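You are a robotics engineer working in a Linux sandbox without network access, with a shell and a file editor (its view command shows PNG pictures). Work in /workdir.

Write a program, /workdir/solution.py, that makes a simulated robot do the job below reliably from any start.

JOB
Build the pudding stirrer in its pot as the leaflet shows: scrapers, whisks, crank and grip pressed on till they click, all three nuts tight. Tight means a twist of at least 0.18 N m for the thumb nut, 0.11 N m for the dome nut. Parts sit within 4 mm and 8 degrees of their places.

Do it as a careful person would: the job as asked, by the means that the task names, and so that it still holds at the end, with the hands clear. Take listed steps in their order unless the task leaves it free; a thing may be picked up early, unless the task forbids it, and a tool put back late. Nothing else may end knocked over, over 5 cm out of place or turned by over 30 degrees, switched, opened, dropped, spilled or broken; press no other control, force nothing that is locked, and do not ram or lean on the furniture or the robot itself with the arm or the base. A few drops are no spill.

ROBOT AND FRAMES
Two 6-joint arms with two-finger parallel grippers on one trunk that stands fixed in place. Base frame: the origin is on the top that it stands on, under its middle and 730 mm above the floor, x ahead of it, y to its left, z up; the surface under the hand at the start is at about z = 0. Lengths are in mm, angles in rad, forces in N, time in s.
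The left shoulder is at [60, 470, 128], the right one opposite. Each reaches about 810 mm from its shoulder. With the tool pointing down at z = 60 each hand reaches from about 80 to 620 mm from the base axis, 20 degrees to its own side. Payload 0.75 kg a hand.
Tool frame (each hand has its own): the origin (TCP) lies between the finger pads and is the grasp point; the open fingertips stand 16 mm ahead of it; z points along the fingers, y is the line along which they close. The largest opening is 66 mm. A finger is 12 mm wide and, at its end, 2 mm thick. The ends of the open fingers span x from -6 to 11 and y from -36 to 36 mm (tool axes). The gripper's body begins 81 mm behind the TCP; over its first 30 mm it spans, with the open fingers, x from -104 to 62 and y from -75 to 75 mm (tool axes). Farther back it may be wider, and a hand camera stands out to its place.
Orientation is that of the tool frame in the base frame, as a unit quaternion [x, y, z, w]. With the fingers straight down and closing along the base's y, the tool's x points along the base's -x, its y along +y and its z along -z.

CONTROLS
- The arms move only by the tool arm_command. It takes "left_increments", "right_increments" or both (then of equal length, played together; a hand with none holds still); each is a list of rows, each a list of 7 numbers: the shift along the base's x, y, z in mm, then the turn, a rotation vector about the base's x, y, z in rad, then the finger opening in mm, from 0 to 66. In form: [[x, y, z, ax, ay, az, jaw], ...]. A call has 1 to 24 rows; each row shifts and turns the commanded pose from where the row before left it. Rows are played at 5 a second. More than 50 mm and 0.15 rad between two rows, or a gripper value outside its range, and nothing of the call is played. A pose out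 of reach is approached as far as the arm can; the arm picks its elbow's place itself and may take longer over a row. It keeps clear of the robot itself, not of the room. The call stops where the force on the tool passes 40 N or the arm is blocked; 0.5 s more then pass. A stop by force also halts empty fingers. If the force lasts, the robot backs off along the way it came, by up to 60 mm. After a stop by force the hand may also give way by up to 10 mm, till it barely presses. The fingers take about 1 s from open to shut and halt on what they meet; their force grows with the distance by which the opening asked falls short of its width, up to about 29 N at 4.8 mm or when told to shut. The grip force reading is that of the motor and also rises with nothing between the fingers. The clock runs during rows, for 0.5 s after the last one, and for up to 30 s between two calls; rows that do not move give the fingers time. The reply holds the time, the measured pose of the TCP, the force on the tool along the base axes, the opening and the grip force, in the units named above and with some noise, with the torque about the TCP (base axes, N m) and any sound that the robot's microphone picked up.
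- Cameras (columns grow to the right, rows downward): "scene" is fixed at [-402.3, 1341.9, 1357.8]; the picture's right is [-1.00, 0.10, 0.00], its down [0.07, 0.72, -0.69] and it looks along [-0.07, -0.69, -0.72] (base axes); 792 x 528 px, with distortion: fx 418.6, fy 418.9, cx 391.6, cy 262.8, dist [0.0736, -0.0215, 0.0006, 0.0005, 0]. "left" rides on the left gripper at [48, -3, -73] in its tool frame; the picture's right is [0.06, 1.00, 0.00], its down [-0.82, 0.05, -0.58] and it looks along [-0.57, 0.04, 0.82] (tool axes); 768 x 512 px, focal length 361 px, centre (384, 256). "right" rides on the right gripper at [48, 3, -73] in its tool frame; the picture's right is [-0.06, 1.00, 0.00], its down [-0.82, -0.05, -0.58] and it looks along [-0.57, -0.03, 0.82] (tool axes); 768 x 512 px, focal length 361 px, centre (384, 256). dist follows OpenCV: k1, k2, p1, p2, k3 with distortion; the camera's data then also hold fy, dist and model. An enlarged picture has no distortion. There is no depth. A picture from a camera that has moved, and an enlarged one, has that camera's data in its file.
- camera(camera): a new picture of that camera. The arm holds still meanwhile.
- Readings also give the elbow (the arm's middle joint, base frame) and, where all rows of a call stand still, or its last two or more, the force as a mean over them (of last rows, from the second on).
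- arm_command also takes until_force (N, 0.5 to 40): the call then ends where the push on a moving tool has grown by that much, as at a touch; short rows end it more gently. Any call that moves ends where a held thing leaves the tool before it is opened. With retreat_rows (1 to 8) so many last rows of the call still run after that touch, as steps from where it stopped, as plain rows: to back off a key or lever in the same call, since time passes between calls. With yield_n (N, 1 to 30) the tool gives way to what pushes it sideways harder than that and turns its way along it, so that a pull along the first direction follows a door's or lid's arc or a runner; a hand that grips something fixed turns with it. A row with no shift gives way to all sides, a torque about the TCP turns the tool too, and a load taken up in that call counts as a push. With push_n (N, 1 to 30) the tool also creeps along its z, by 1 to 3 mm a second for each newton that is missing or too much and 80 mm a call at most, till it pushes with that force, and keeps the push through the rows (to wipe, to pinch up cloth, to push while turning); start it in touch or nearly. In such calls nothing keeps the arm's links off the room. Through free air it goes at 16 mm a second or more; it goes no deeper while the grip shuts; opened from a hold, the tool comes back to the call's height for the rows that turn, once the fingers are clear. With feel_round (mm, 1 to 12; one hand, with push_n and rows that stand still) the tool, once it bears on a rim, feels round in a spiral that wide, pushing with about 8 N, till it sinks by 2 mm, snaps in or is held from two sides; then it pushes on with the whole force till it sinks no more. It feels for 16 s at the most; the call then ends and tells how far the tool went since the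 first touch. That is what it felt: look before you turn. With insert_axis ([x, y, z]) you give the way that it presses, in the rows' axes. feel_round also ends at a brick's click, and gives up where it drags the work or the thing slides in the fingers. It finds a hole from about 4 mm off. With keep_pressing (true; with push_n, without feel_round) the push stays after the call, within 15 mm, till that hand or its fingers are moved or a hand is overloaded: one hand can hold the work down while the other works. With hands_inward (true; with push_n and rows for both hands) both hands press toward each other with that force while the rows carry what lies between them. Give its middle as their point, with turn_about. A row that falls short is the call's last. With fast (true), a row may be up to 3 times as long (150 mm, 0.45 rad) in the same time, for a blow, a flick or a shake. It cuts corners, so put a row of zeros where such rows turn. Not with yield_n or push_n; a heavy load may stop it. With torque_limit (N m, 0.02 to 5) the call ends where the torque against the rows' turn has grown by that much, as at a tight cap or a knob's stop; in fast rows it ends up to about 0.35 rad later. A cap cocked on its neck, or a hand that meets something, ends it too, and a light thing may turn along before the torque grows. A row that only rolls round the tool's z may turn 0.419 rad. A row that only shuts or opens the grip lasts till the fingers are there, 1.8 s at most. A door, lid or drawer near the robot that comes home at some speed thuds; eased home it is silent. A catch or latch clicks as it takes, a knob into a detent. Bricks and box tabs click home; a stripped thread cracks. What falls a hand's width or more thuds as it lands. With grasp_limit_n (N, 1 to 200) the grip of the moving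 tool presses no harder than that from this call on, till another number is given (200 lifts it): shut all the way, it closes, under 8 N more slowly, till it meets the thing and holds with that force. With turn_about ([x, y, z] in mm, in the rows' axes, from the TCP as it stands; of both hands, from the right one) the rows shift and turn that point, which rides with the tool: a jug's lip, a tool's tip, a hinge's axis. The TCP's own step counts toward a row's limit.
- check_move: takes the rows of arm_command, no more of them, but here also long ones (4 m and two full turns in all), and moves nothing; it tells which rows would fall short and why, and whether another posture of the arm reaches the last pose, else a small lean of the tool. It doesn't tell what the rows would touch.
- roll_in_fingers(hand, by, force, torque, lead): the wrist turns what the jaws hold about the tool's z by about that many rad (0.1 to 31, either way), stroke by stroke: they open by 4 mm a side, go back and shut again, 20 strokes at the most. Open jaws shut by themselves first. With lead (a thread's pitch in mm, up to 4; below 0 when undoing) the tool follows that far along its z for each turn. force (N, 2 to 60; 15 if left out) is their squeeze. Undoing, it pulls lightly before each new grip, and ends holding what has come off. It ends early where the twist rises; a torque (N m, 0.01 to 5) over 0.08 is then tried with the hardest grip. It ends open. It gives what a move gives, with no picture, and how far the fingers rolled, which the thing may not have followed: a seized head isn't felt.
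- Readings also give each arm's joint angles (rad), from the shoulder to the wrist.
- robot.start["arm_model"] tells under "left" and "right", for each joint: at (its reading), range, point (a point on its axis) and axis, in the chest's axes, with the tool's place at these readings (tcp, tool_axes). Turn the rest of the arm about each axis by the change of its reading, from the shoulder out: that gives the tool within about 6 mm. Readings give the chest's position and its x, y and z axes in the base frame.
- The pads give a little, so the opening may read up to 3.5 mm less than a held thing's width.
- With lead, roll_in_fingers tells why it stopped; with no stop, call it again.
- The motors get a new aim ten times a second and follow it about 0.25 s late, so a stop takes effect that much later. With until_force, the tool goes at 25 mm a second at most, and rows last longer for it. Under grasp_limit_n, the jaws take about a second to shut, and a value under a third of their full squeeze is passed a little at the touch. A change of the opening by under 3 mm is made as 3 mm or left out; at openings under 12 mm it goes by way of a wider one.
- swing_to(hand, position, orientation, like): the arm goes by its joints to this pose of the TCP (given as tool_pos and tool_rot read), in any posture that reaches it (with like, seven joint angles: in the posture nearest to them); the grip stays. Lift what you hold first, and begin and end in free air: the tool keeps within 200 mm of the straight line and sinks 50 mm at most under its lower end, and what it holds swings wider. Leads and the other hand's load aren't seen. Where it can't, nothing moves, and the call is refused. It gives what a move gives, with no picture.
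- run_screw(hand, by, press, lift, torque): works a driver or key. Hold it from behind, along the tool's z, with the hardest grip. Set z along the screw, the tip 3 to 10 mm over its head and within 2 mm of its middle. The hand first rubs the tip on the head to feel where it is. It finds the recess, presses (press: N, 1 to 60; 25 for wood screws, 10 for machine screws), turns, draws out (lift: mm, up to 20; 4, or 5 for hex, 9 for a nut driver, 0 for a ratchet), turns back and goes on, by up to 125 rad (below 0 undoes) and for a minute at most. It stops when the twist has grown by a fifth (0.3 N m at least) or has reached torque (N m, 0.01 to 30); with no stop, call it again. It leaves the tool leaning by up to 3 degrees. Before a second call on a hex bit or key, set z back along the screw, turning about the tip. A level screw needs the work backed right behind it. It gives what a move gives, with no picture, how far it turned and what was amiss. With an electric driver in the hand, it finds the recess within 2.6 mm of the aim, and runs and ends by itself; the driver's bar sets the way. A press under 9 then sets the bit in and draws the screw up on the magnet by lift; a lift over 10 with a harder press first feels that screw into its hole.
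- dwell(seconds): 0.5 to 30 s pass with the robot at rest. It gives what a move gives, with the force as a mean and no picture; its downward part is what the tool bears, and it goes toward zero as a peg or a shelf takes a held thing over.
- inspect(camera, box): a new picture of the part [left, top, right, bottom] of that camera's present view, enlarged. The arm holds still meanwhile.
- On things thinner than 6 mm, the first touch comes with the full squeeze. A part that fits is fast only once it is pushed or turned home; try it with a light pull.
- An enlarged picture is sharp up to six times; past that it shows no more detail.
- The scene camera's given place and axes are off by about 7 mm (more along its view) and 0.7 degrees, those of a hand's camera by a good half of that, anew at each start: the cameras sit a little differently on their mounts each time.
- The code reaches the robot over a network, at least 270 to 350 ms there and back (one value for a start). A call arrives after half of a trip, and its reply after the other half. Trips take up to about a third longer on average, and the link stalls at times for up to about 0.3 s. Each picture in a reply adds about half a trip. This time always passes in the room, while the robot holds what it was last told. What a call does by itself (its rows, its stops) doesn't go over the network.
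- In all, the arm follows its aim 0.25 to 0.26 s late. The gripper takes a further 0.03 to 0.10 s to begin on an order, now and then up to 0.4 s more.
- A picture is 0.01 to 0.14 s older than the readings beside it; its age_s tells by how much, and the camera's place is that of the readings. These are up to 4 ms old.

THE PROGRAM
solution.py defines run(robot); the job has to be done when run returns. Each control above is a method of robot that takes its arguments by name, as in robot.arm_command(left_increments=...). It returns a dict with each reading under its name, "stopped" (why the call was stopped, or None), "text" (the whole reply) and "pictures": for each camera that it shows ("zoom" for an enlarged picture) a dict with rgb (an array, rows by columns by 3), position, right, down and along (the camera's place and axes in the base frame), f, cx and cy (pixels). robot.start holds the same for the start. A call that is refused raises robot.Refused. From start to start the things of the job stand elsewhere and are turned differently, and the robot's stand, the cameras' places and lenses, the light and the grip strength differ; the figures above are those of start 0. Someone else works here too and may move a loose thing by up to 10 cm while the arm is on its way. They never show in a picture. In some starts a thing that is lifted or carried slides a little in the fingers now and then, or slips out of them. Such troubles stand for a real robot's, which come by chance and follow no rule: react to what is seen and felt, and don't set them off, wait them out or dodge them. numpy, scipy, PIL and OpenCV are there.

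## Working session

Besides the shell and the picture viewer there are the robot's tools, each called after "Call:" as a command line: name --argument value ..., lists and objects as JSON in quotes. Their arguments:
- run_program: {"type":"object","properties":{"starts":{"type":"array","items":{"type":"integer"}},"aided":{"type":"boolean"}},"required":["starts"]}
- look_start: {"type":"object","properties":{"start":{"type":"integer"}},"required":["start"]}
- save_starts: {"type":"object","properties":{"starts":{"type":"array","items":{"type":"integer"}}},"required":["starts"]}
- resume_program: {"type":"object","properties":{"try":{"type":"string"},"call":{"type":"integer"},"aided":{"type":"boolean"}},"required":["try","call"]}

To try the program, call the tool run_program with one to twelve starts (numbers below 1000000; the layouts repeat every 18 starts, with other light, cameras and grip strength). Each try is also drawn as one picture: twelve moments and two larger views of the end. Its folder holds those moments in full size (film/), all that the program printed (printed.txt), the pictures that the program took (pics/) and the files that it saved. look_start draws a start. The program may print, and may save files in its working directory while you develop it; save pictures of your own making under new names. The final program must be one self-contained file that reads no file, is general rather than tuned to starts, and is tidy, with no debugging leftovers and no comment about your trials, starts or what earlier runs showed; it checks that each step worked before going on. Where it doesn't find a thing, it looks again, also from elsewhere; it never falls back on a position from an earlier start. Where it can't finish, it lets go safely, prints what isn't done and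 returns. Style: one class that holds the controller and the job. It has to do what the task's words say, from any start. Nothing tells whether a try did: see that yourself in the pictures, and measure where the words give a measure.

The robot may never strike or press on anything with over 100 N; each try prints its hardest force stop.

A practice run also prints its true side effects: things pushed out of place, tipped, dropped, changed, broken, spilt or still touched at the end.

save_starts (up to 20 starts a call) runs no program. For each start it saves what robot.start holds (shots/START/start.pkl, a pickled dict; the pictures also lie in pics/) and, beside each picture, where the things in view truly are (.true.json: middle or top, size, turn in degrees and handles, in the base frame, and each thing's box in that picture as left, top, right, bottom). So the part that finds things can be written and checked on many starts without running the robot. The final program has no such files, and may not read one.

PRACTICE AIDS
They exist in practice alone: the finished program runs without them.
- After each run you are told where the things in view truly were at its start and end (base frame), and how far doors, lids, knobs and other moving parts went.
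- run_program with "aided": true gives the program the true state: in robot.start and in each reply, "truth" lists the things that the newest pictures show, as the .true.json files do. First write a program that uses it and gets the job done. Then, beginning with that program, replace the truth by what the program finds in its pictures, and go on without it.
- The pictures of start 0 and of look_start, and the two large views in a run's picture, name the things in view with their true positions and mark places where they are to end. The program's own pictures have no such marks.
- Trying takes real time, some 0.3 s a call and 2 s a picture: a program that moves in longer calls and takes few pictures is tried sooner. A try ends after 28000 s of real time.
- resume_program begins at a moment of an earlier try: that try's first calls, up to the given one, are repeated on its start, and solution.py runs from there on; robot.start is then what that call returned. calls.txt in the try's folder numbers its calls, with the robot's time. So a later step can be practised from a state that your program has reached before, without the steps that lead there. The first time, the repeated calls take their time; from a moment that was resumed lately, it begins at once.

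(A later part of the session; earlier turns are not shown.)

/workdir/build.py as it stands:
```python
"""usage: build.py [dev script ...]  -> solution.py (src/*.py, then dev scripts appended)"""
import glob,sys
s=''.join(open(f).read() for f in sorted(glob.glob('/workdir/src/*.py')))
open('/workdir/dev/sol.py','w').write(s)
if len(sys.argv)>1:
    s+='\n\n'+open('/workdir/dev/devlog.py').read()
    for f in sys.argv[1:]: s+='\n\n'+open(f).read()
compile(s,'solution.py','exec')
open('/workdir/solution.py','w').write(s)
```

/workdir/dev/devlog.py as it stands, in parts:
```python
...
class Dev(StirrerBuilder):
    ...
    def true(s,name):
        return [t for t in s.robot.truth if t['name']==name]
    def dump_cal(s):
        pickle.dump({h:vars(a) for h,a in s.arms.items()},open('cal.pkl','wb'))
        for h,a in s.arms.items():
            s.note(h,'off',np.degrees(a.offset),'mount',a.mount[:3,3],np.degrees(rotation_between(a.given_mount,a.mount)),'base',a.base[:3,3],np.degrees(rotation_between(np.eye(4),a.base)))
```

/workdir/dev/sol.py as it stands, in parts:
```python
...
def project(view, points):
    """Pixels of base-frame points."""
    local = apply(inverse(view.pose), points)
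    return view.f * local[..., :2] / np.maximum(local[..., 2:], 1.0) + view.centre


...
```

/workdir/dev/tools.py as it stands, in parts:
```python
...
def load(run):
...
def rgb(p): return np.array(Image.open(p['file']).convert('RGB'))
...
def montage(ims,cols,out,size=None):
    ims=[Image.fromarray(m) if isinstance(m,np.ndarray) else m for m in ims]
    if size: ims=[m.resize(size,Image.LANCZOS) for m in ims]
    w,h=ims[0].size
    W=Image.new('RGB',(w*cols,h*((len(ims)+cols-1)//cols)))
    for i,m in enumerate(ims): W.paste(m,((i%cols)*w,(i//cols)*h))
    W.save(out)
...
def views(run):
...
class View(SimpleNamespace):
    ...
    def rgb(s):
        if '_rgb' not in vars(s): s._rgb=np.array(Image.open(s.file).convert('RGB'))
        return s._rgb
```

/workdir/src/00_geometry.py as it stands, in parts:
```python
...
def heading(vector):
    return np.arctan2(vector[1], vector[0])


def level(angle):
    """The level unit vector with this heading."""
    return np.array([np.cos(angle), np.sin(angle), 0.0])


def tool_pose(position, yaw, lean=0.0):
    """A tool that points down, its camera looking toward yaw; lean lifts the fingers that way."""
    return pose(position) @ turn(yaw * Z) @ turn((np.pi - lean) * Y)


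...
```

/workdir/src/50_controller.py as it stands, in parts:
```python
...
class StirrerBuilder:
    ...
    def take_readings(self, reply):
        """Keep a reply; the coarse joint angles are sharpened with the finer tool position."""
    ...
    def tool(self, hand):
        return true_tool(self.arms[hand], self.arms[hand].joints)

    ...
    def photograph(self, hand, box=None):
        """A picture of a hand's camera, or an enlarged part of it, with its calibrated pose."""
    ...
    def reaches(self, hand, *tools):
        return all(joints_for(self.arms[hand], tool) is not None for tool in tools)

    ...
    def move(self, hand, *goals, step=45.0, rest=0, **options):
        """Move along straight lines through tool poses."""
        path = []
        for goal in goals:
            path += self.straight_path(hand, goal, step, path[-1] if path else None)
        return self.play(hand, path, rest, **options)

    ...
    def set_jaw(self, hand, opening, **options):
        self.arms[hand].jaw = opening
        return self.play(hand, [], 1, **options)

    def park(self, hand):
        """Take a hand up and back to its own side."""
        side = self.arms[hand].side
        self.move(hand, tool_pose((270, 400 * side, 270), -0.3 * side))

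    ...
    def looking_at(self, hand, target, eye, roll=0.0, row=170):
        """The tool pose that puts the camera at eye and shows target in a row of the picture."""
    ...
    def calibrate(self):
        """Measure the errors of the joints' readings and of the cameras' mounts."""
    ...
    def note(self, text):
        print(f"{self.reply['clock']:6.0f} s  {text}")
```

View /workdir/pics/cu/scr.png

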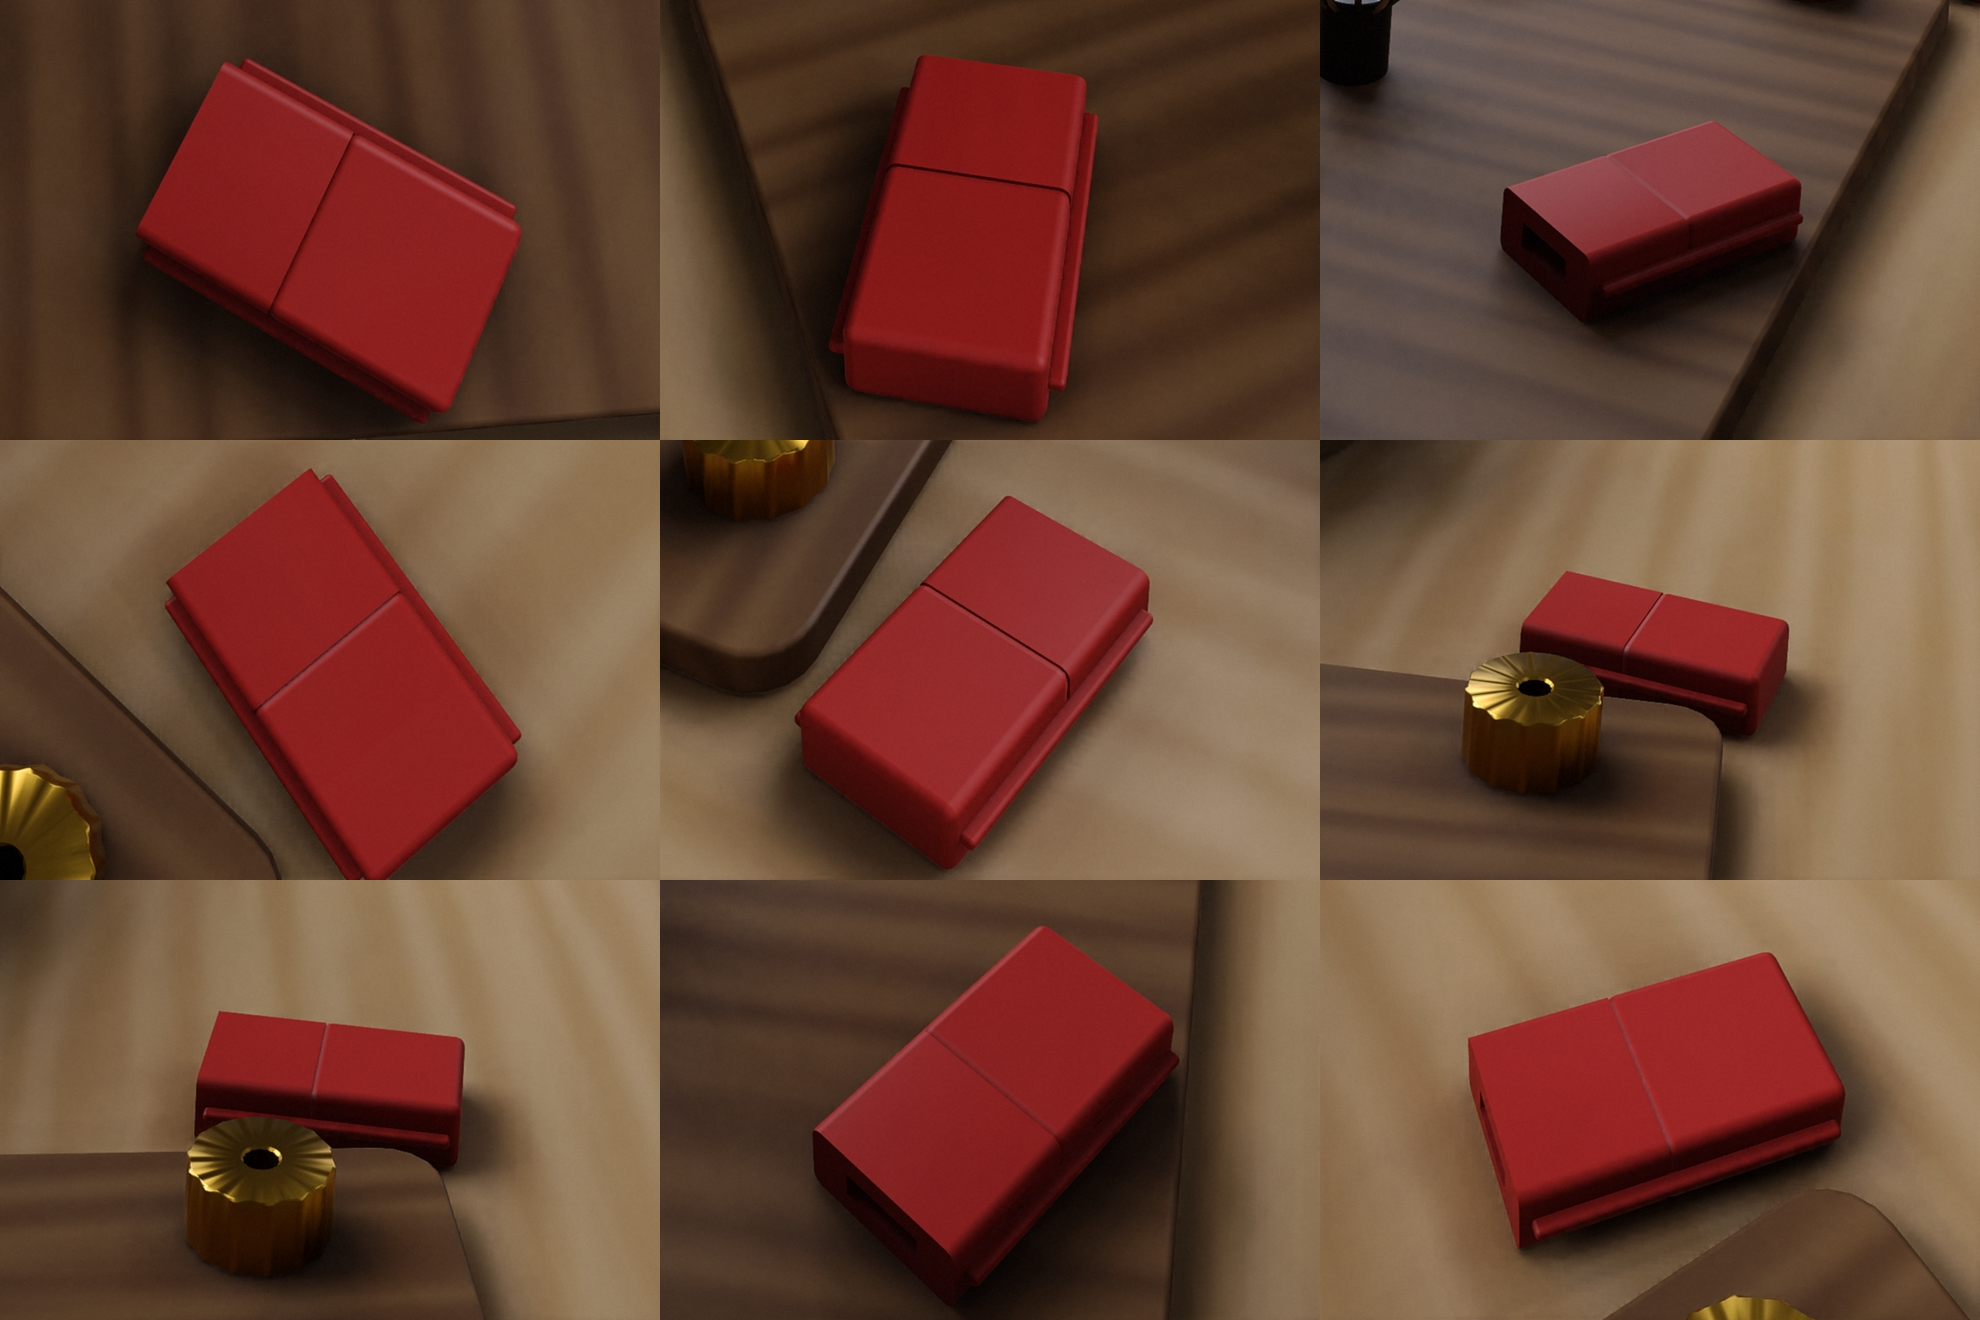

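View /workdir/pics/cu/whisk.png

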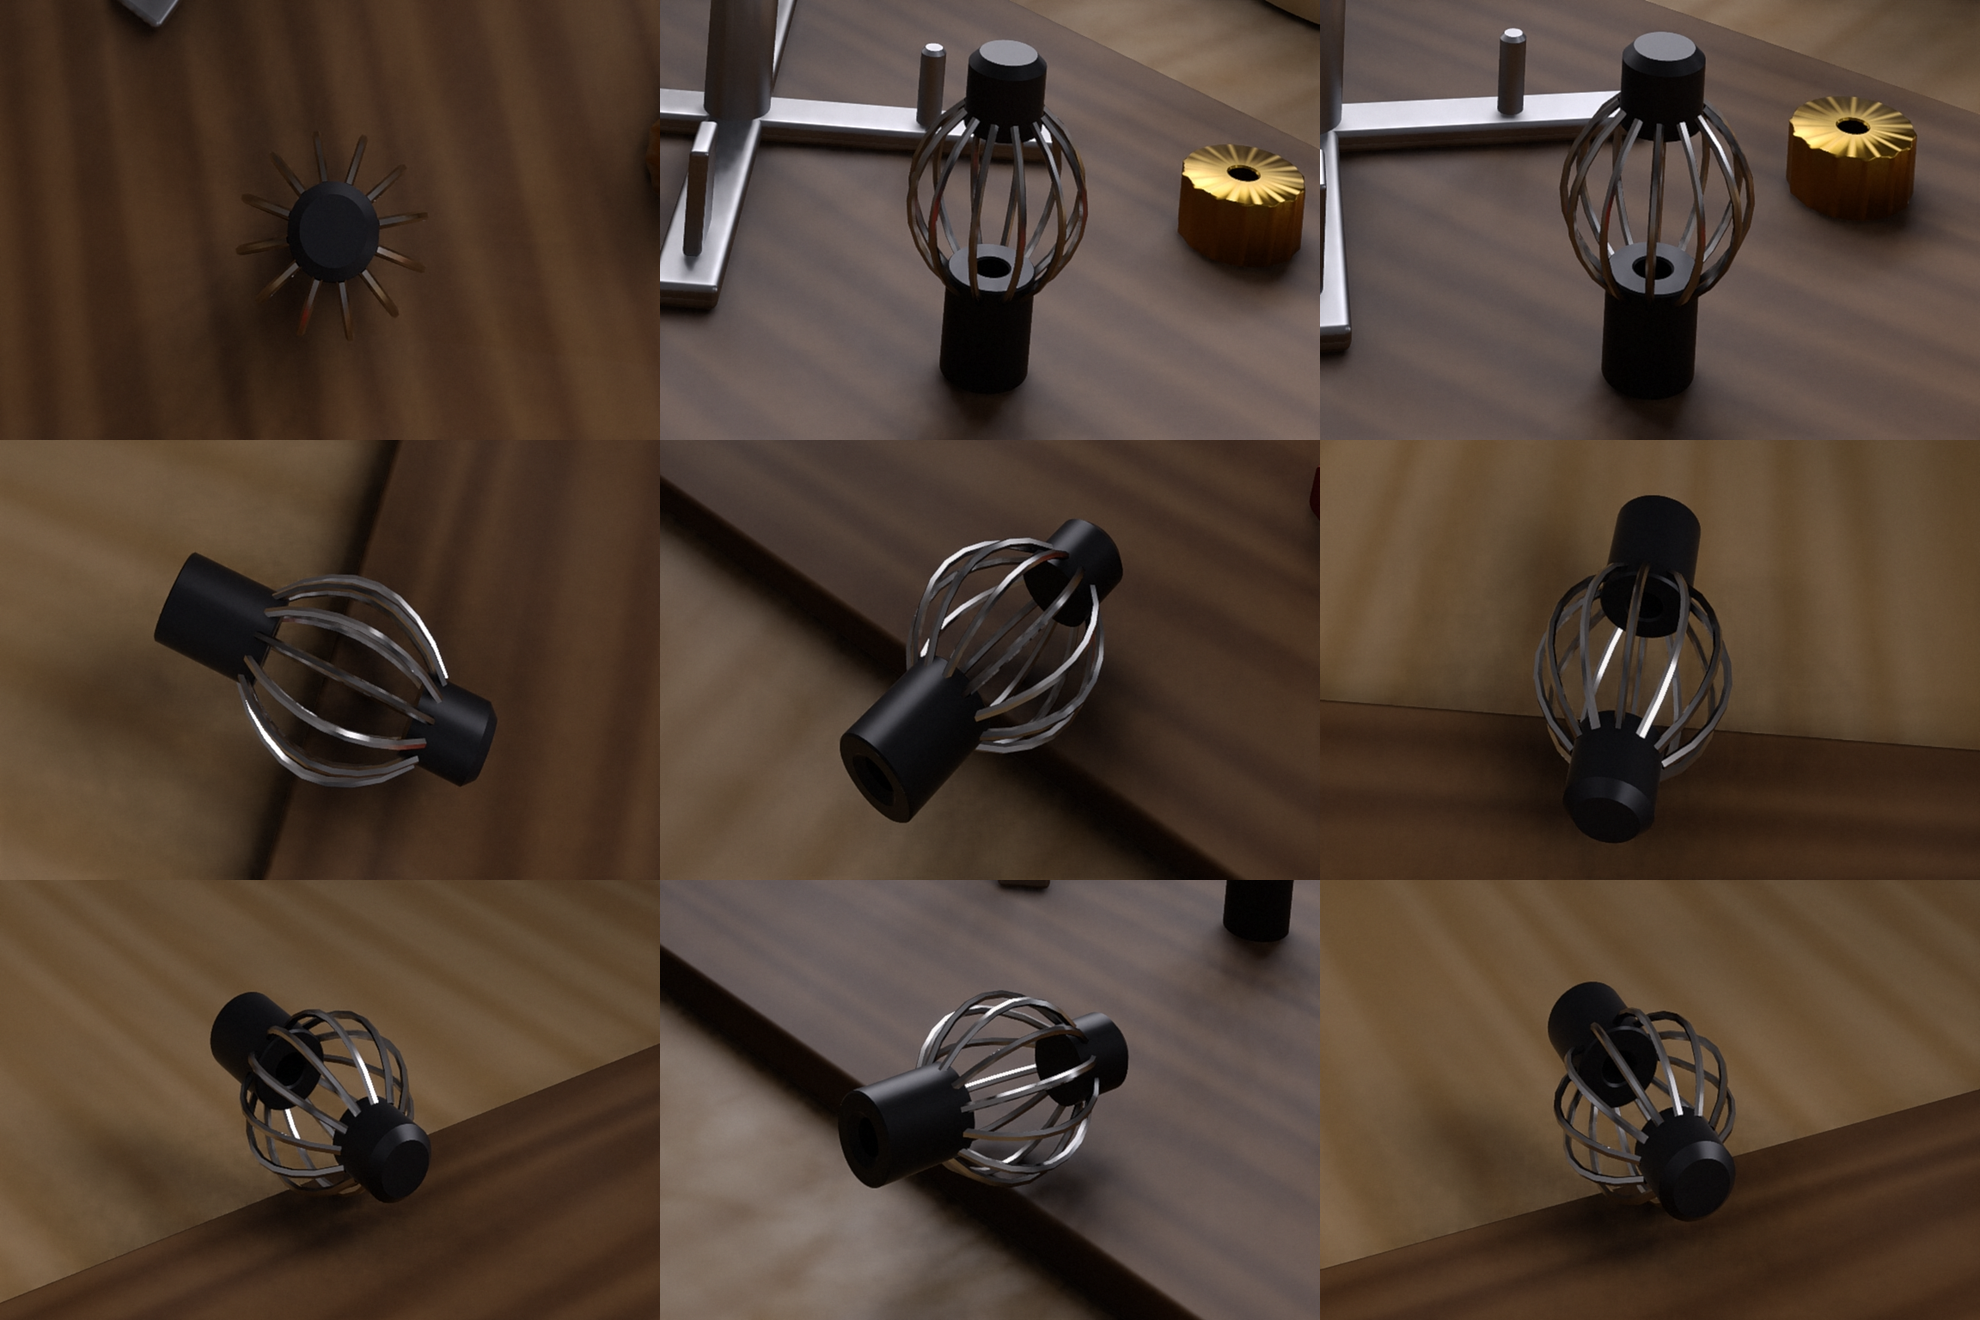

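View /workdir/pics/cu/small.png

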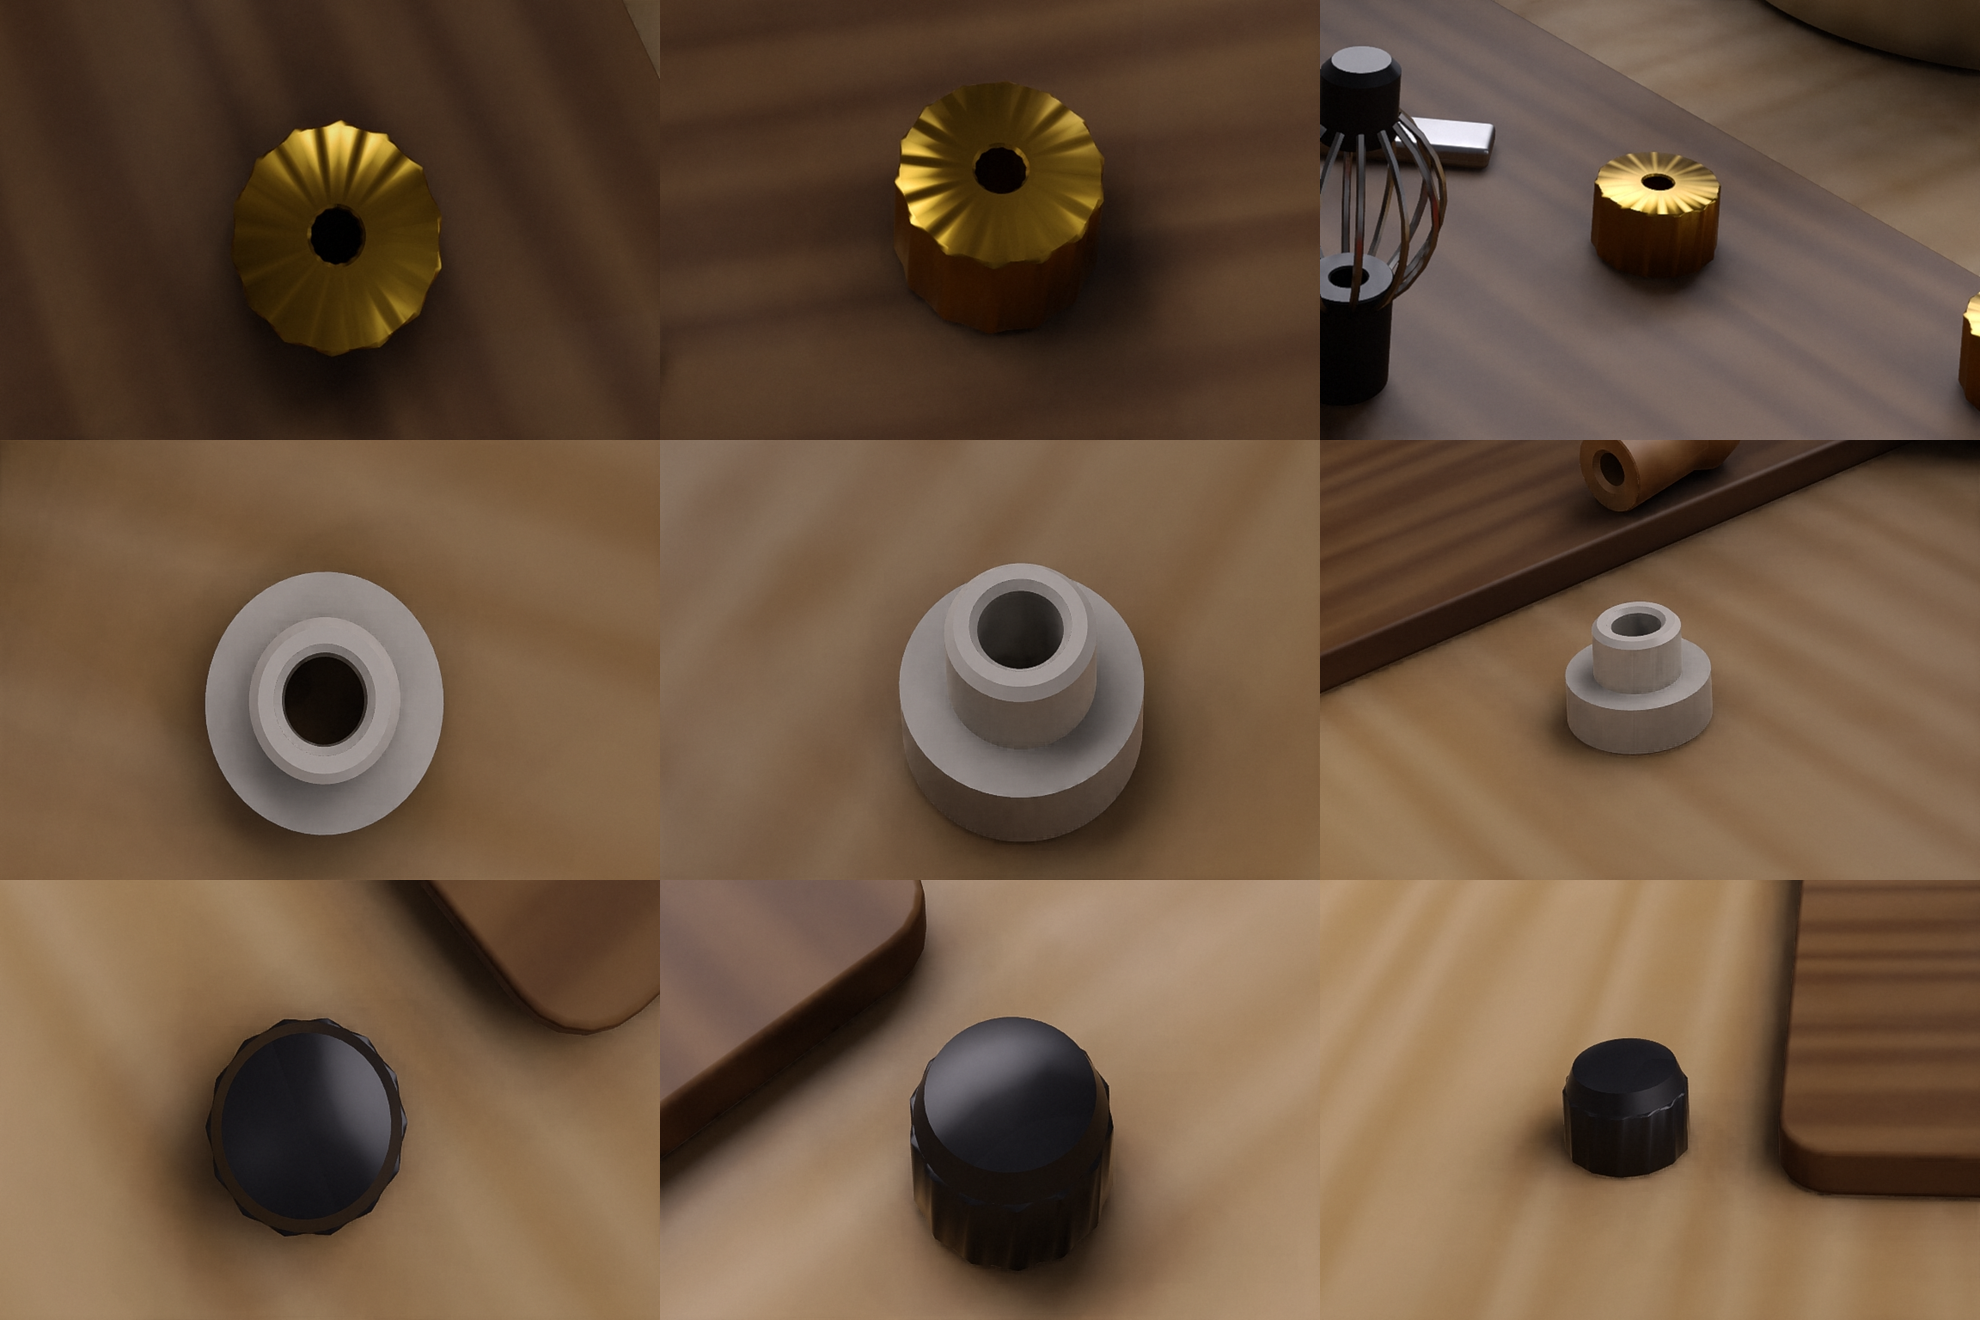

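View /workdir/pics/cu/crank.png

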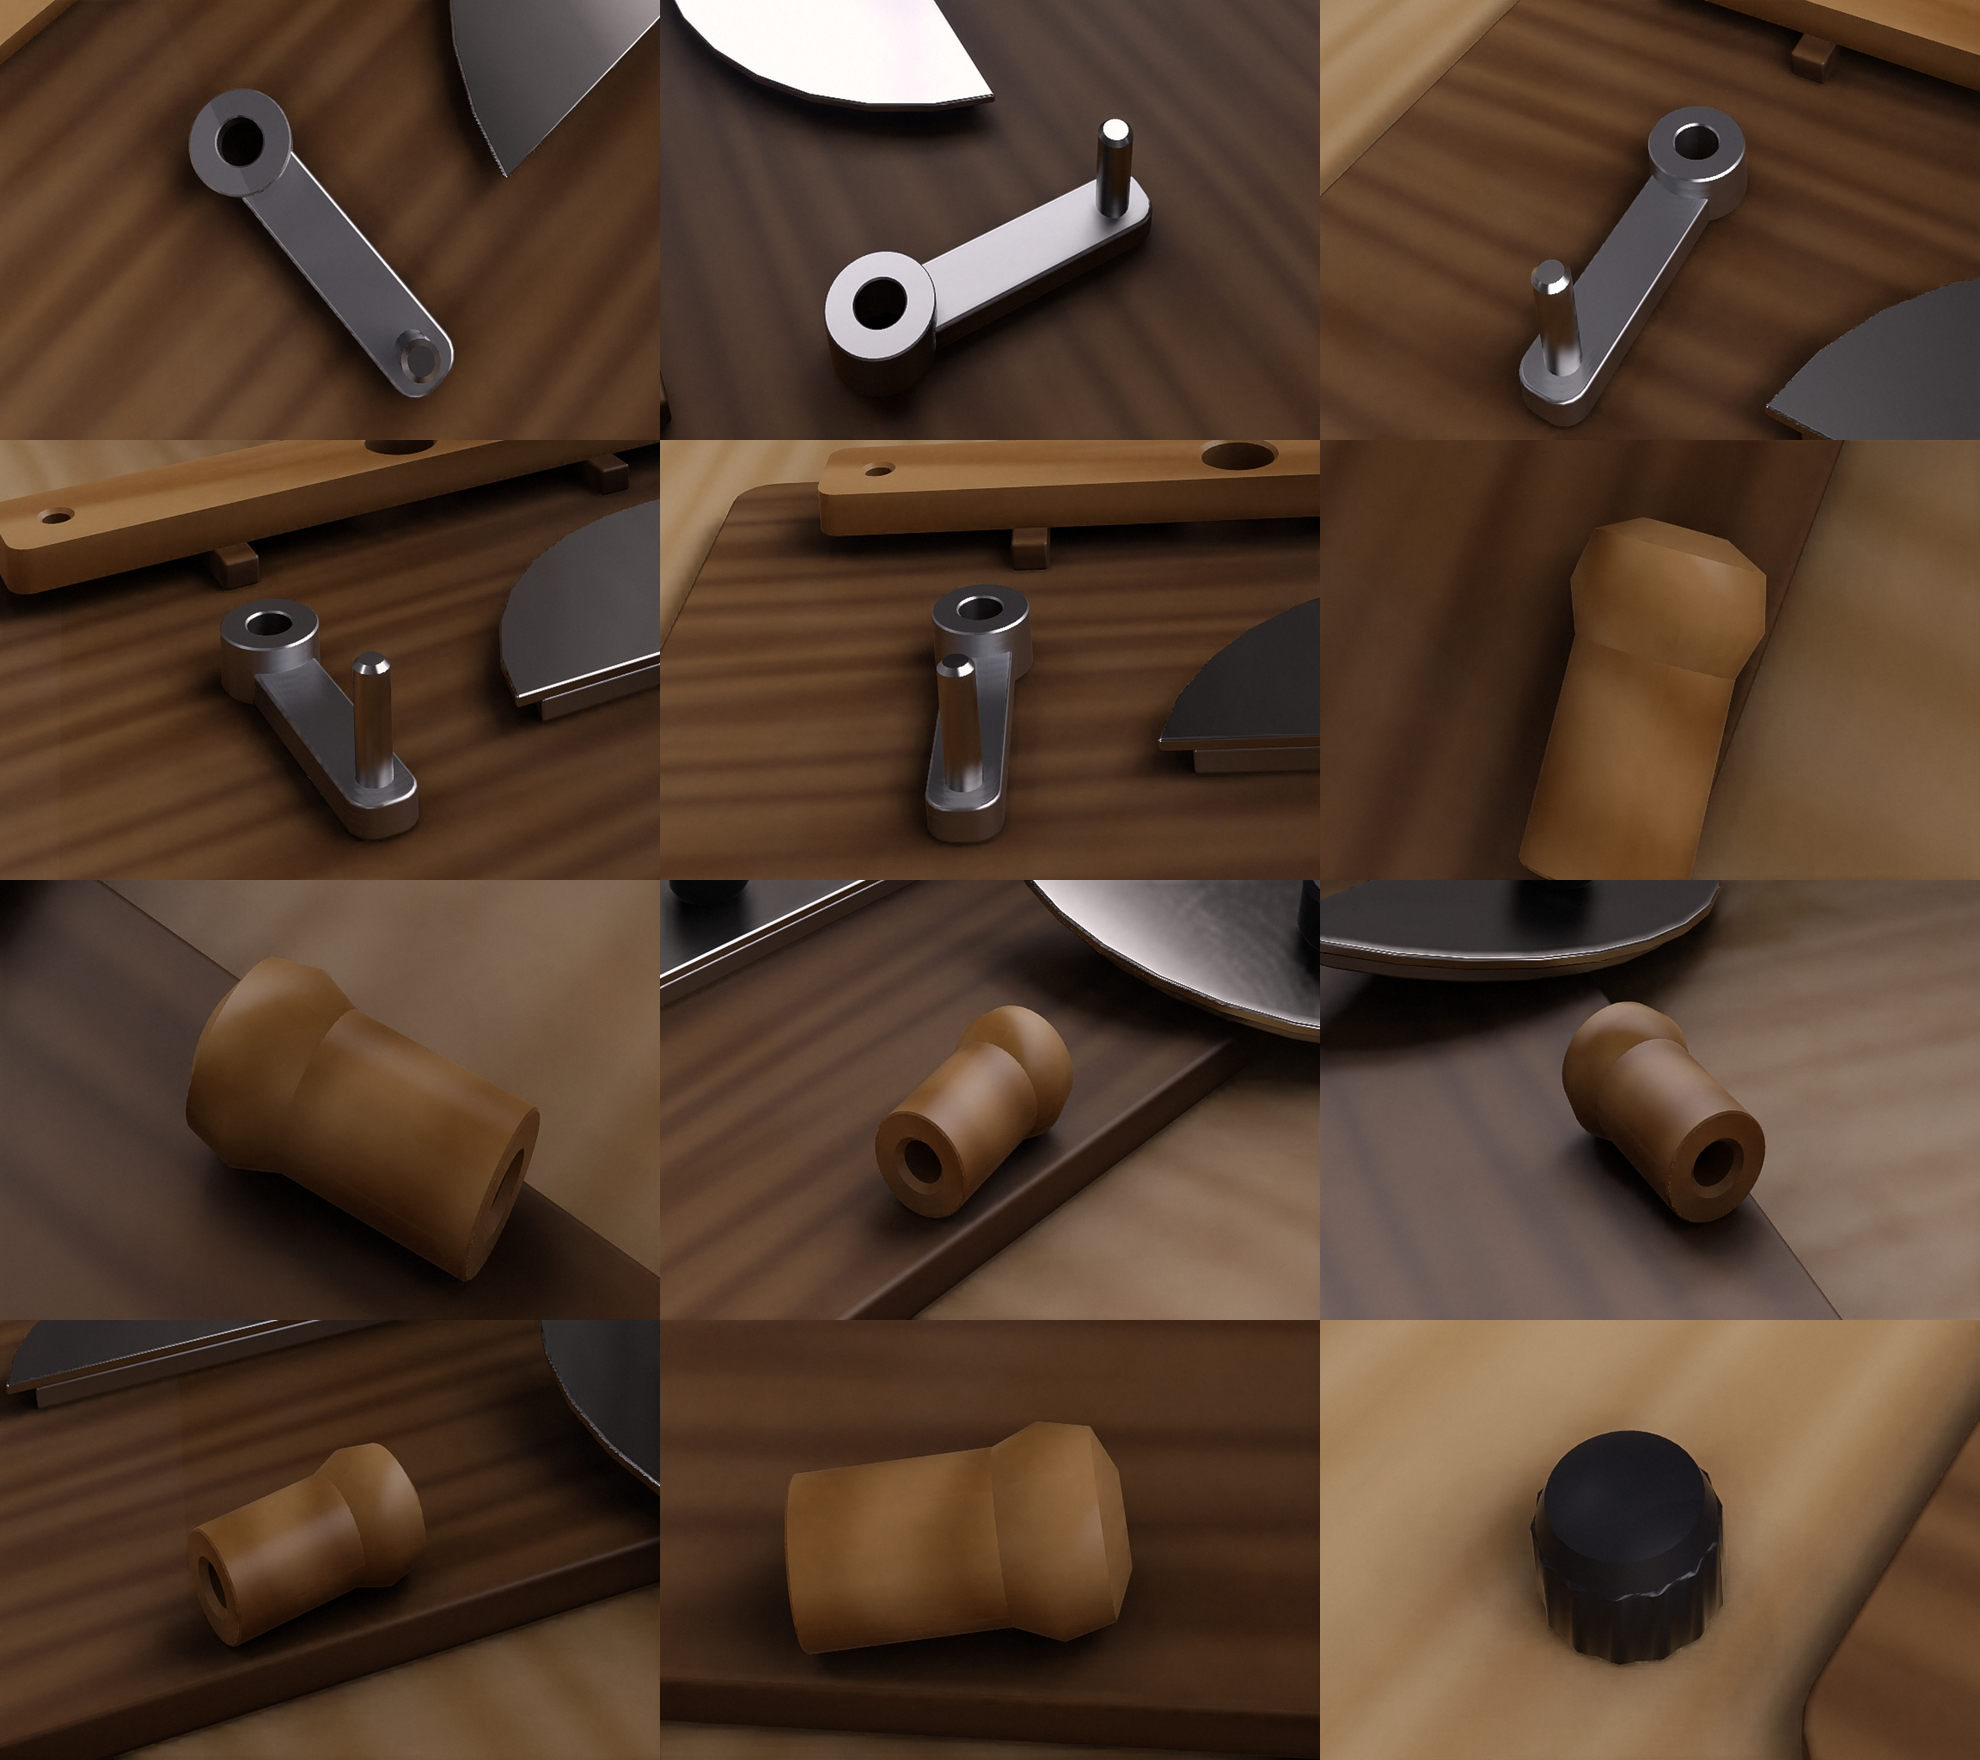

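View /workdir/pics/cu/lid.png

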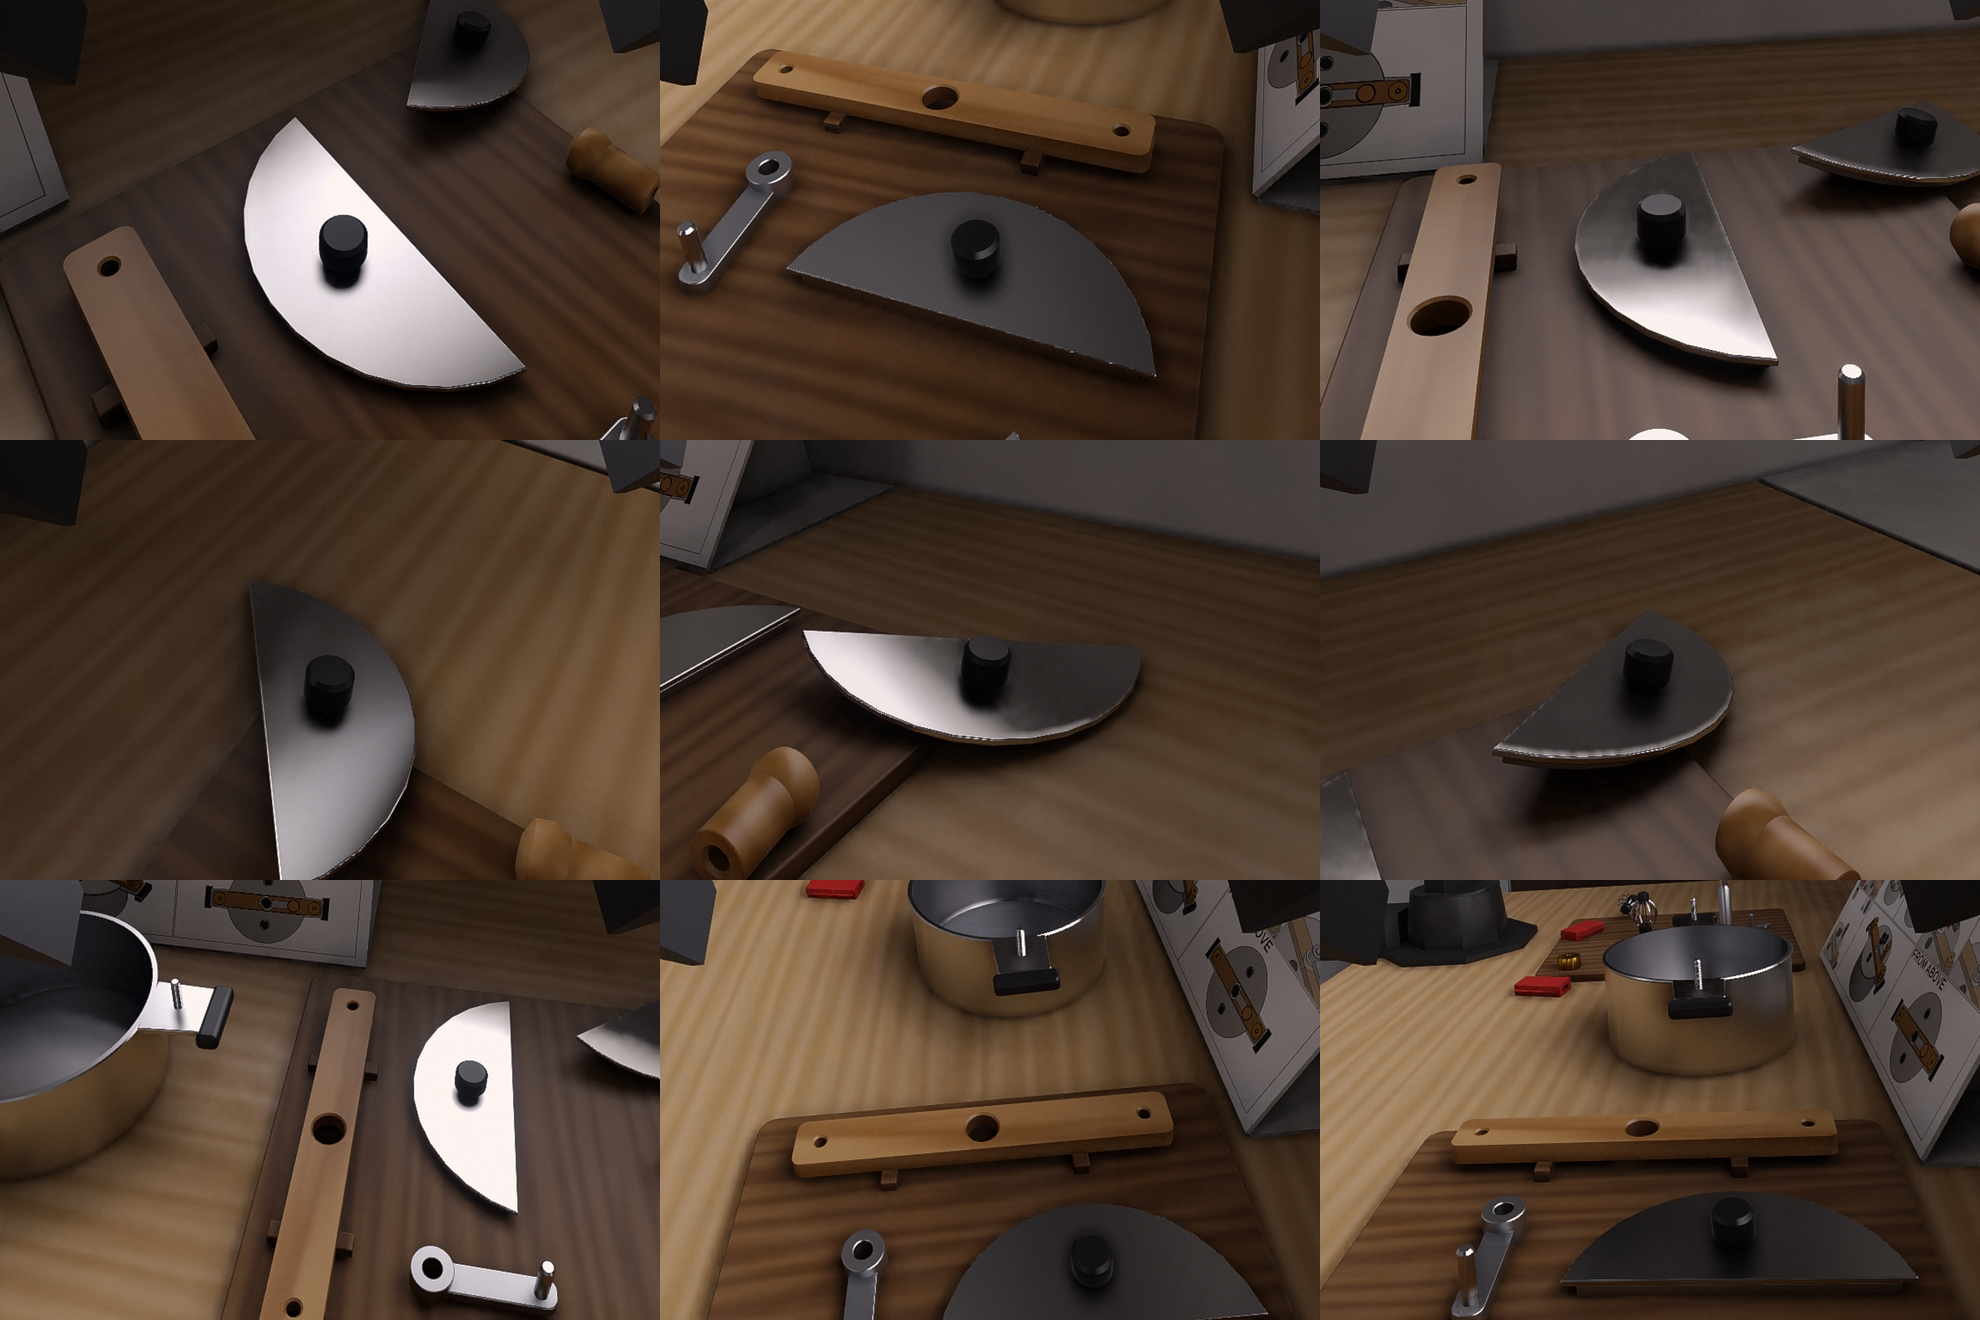

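```bash
cd /workdir
python3 - <<'E'
import json,glob
from collections import defaultdict
D=defaultdict(list)
for s in range(18):
    T=json.load(open(f'/workdir/shots/{s}/pics/000_scene.true.json'))['things']
    y0=[t for t in T if t['name']=='stirrer paddle'][0]['centre'][1]-275
    p=[t for t in T if t['name']=='stirring pot'][0]
    print(s,'y0',y0,'pot',p['centre'][:2],' | '.join(f"{t['name'].split()[-1] if 'nut' not in t['name'] else t['name'].split()[0]} {t['centre'][0]:.0f},{t['centre'][1]-y0:.0f} t{t['tilt']}" for t in T if t['name'] in('shaft bush','dome nut','wooden grip') or (abs(t['centre'][1]-y0)<175 and t['name']!='stirring pot')))
E
cat > dev/r1.py <<'E'
def run(robot):
    b=Dev(robot); things=list(robot.start['truth'])
    b.calibrate(); b.dump_cal()
    def shoot(h,c,size,el,yaw,d,tag):
        eye=c-d*(level(yaw)*np.cos(np.radians(el))-Z*np.sin(np.radians(el)))
        g=b.looking_at(h,c,eye,row=90)
        if not b.reaches(h,g): b.note('no',tag,el,yaw); return
        b.move(h,g,rest=2)
        v=SimpleNamespace(pose=b.tool(h)@b.arms[h].mount,f=361.4,centre=np.array([383.5,255.5]))
        p=project(v,c); r=max(size/2*361/d,43); top=max(0,p[1]-r); b.robot.tag=tag
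        b.photograph(h,(p[0]-1.5*r,top,p[0]+1.5*r,top+2*r))
    for t in things:
        c=np.array(t['centre'])
        if t['name'] in('dome nut','shaft bush'):
            for el,dy in((88,0),(55,-1),(50,1),(32,0)): shoot('right',c,40,el,heading(c-b.arms['right'].shoulder[:3,3])+dy,max(270,215/np.sin(np.radians(el))),t['name'])
    c=np.array(things[0]['centre'])
    for el,yaw in((75,1),(62,.3),(62,1.6)): shoot('right',c,170,el,yaw,300,'pot')
    for el,yaw in((75,1),(50,.2),(40,1.6)): shoot('right',c+(0,-104,35),70,el,yaw,270,'handle')
    b.park('right')
    # gripper seen by the other camera
    for jaw in (30,):
      b.arms['left'].jaw=jaw
      for yaw in (0,-np.pi/2,-np.pi,np.pi/2*.9):
        g=tool_pose((200,130,210),yaw)
        if not b.reaches('left',g): continue
        b.move('left',g,rest=3); b.robot.tag='ref'; b.photograph('left')
        shoot('right',g[:3,3]+(0,0,50),190,0,np.pi/2,400,'gripper')
        b.photograph('right',(319,55,449,185))
    b.robot.tag='jaw'
    for jaw in (66,45,30,15,0):
        b.set_jaw('left',jaw); b.robot.dwell(seconds=1); b.take_readings(b.robot.dwell(seconds=.5)); b.photograph('left')
E
python3 build.py dev/r1.py
```

```text
0 y0 115.0 pot [405.0, 119.0] bush 314,-503 t180 | scraper 227,138 t90 | dome 181,-428 t0 | grip 379,-434 t86
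1 y0 115.0 pot [365.0, 115.0] bush 279,-483 t0 | thumb 160,146 t0 | dome 169,-411 t0 | grip 631,-351 t86
2 y0 -85.0 pot [365.0, -85.0] bush 360,-471 t0 | scraper 226,140 t80 | dome 440,-475 t0 | grip 243,-413 t86
3 y0 -35.0 pot [365.0, -35.0] bush 335,-493 t0 | scraper 493,93 t90 | dome 253,-252 t0 | grip 420,-455 t109
4 y0 15.0 pot [365.0, 15.0] bush 283,-488 t180 | scraper 210,156 t73 | dome 173,-428 t180 | grip 115,-269 t86
5 y0 -85.0 pot [371.0, -86.0] bush 355,-386 t0 | thumb 486,18 t0 | dome 329,-474 t0 | grip 294,-483 t86
6 y0 -85.0 pot [389.0, -81.0] bush 320,-497 t0 | dome 187,-224 t31 | grip 275,-463 t86 | leaflet 637,0 t0
7 y0 115.0 pot [381.0, 106.0] bush 224,-437 t0 | scraper 177,138 t90 | dome 377,-486 t0 | grip 161,-228 t86
8 y0 -85.0 pot [395.0, -81.0] bush 327,-498 t0 | dome 183,-418 t0 | grip 240,-416 t86
9 y0 15.0 pot [404.0, 8.0] bush 167,-412 t0 | dome 244,-431 t0 | grip 249,-260 t86
10 y0 -35.0 pot [365.0, -35.0] bush 216,-419 t0 | dome 173,-227 t180 | grip 346,-493 t86
11 y0 -85.0 pot [365.0, -85.0] bush 218,-477 t90 | thumb 187,131 t0 | dome 186,-232 t0 | grip 217,-398 t86
12 y0 16.0 pot [376.0, 5.0] bush 188,-219 t0 | scraper 485,110 t90 | scraper 148,144 t90 | dome 404,-490 t0 | grip 236,-436 t86
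13 y0 115.0 pot [405.0, 112.0] bush 189,-227 t0 | thumb 152,174 t0 | dome 223,-413 t0 | grip 347,-384 t86
14 y0 112.0 pot [365.0, 115.0] bush 380,-470 t0 | dome 331,-474 t0 | grip 145,-208 t86
15 y0 115.0 pot [365.0, 115.0] bush 232,-419 t0 | dome 484,-118 t0 | grip 390,-473 t86
16 y0 115.0 pot [377.0, 115.0] bush 244,-412 t0 | dome 371,-460 t31 | grip 190,-476 t86
17 y0 115.0 pot [406.0, 123.0] bush 322,-494 t0 | scraper 182,137 t90 | scraper 246,172 t90 | dome 345,-442 t0 | grip 170,-224 t86
```

Call:
run_program --starts '[10]' --aided true

```text
start 10: the program ran to its end; ended at 254 s after 124 calls; force stops 0; side effects: none; picture: runs/012_start10/film.png
truly, at the start (base frame, mm): stirring pot middle [365.0, -35.0, 52.0], turned -90.0 degrees; stirrer paddle middle [435.0, 240.0, 71.0], turned -45.0 degrees; half lid middle [420.0, -324.0, 22.0], turned 0.0 degrees; half lid middle [420.0, -422.0, 22.0], turned 0.0 degrees; wooden bridge middle [365.0, -240.0, 24.0], turned 0.0 degrees; shaft bush middle [216.0, -454.0, 21.0], turned 47.0 degrees; pot scraper middle [168.0, 180.0, 7.0], turned -149.0 degrees; whisk cage middle [281.0, 281.0, 27.0], turned -144.0 degrees; thumb nut middle [330.0, 180.0, 17.0], turned -90.0 degrees; pot scraper middle [256.0, 409.0, 13.0], turned 16.0 degrees; whisk cage middle [200.0, 408.0, 17.0], turned 179.0 degrees; thumb nut middle [276.0, 215.0, 17.0], turned 69.0 degrees; stirrer crank middle [295.0, -338.0, 27.0], turned -90.0 degrees; dome nut middle [173.0, -262.0, 10.0], turned -117.0 degrees; wooden grip middle [346.0, -528.0, 12.0], turned 168.0 degrees; paddle board middle [365.0, 260.0, 5.0], turned -90.0 degrees
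truly, at the end (base frame, mm): stirring pot middle [365.0, -35.0, 52.0], turned -90.0 degrees; stirrer paddle middle [435.0, 240.0, 71.0], turned -45.0 degrees; half lid middle [420.0, -324.0, 22.0], turned 0.0 degrees; half lid middle [420.0, -422.0, 22.0], turned 0.0 degrees; wooden bridge middle [365.0, -240.0, 24.0], turned 0.0 degrees; shaft bush middle [216.0, -454.0, 21.0], turned 47.0 degrees; pot scraper middle [168.0, 180.0, 7.0], turned -149.0 degrees; whisk cage middle [281.0, 281.0, 27.0], turned -144.0 degrees; thumb nut middle [330.0, 180.0, 17.0], turned -90.0 degrees; pot scraper middle [256.0, 409.0, 13.0], turned 16.0 degrees; whisk cage middle [200.0, 408.0, 17.0], turned 179.0 degrees; thumb nut middle [276.0, 215.0, 17.0], turned 69.0 degrees; stirrer crank middle [295.0, -338.0, 27.0], turned -90.0 degrees; dome nut middle [173.0, -262.0, 10.0], turned -117.0 degrees; wooden grip middle [346.0, -528.0, 12.0], turned 168.0 degrees; paddle board middle [365.0, 260.0, 5.0], turned -90.0 degrees
```

```bash
cd /workdir/dev && cat ../runs/012_start10/out.txt && python3 - <<'E'
from tools import *
V=[v for v in views('../runs/012_start10') if v.tag]
print([(v.index,v.tag,v.width) for v in V])
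A=[v for v in V if v.tag in('dome nut','shaft bush','pot','handle')]
montage([v.rgb[::-1,::-1] for v in A],4,'../pics/cu/a.png',size=(495,330))
A=[v for v in V if v.tag in('gripper','jaw')]
montage([v.rgb[::-1,::-1] for v in A],4,'../pics/cu/b.png',size=(495,330))
E
```

```text
[56 p26 122s] calibrated on 103 pairs of pictures to 0.39 px
[56 p26 122s] left off [-0.24 -0.54  0.12  1.04  0.7   2.83] mount [ 47.32  -5.48 -71.76] [ 0.16  0.15 -0.03] base [ 60.12 471.94 128.35] [0.03 0.26 0.  ]
[56 p26 122s] right off [-0.12  0.08  0.13  0.58  0.66  5.45] mount [ 50.72   4.52 -74.57] [ 0.12 -0.36  0.14] base [  60.09 -471.73  128.04] [-0.04 -0.26 -0.  ]
[63 p29 143s] no shaft bush 32 0.101637028893691
[70 p32 163s] no dome nut 32 1.0733050157306487
[(26, 'shaft bush', 65.9), (27, 'shaft bush', 65.9), (28, 'shaft bush', 65.9), (29, 'dome nut', 65.9), (30, 'dome nut', 65.9), (31, 'dome nut', 65.9), (32, 'pot', 65.9), (33, 'pot', 65.9), (34, 'pot', 65.9), (35, 'handle', 65.9), (36, 'handle', 65.9), (37, 'handle', 65.9), (38, 'ref', 30.0), (39, 'gripper', 65.9), (40, 'gripper', 65.9), (41, 'ref', 30.0), (42, 'gripper', 65.9), (43, 'gripper', 65.9), (44, 'ref', 30.0), (45, 'gripper', 65.9), (46, 'gripper', 65.9), (47, 'ref', 30.0), (48, 'gripper', 65.9), (49, 'gripper', 65.9), (50, 'jaw', 65.9), (51, 'jaw', 44.9), (52, 'jaw', 30.0), (53, 'jaw', 14.9), (54, 'jaw', 0.0)]
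```

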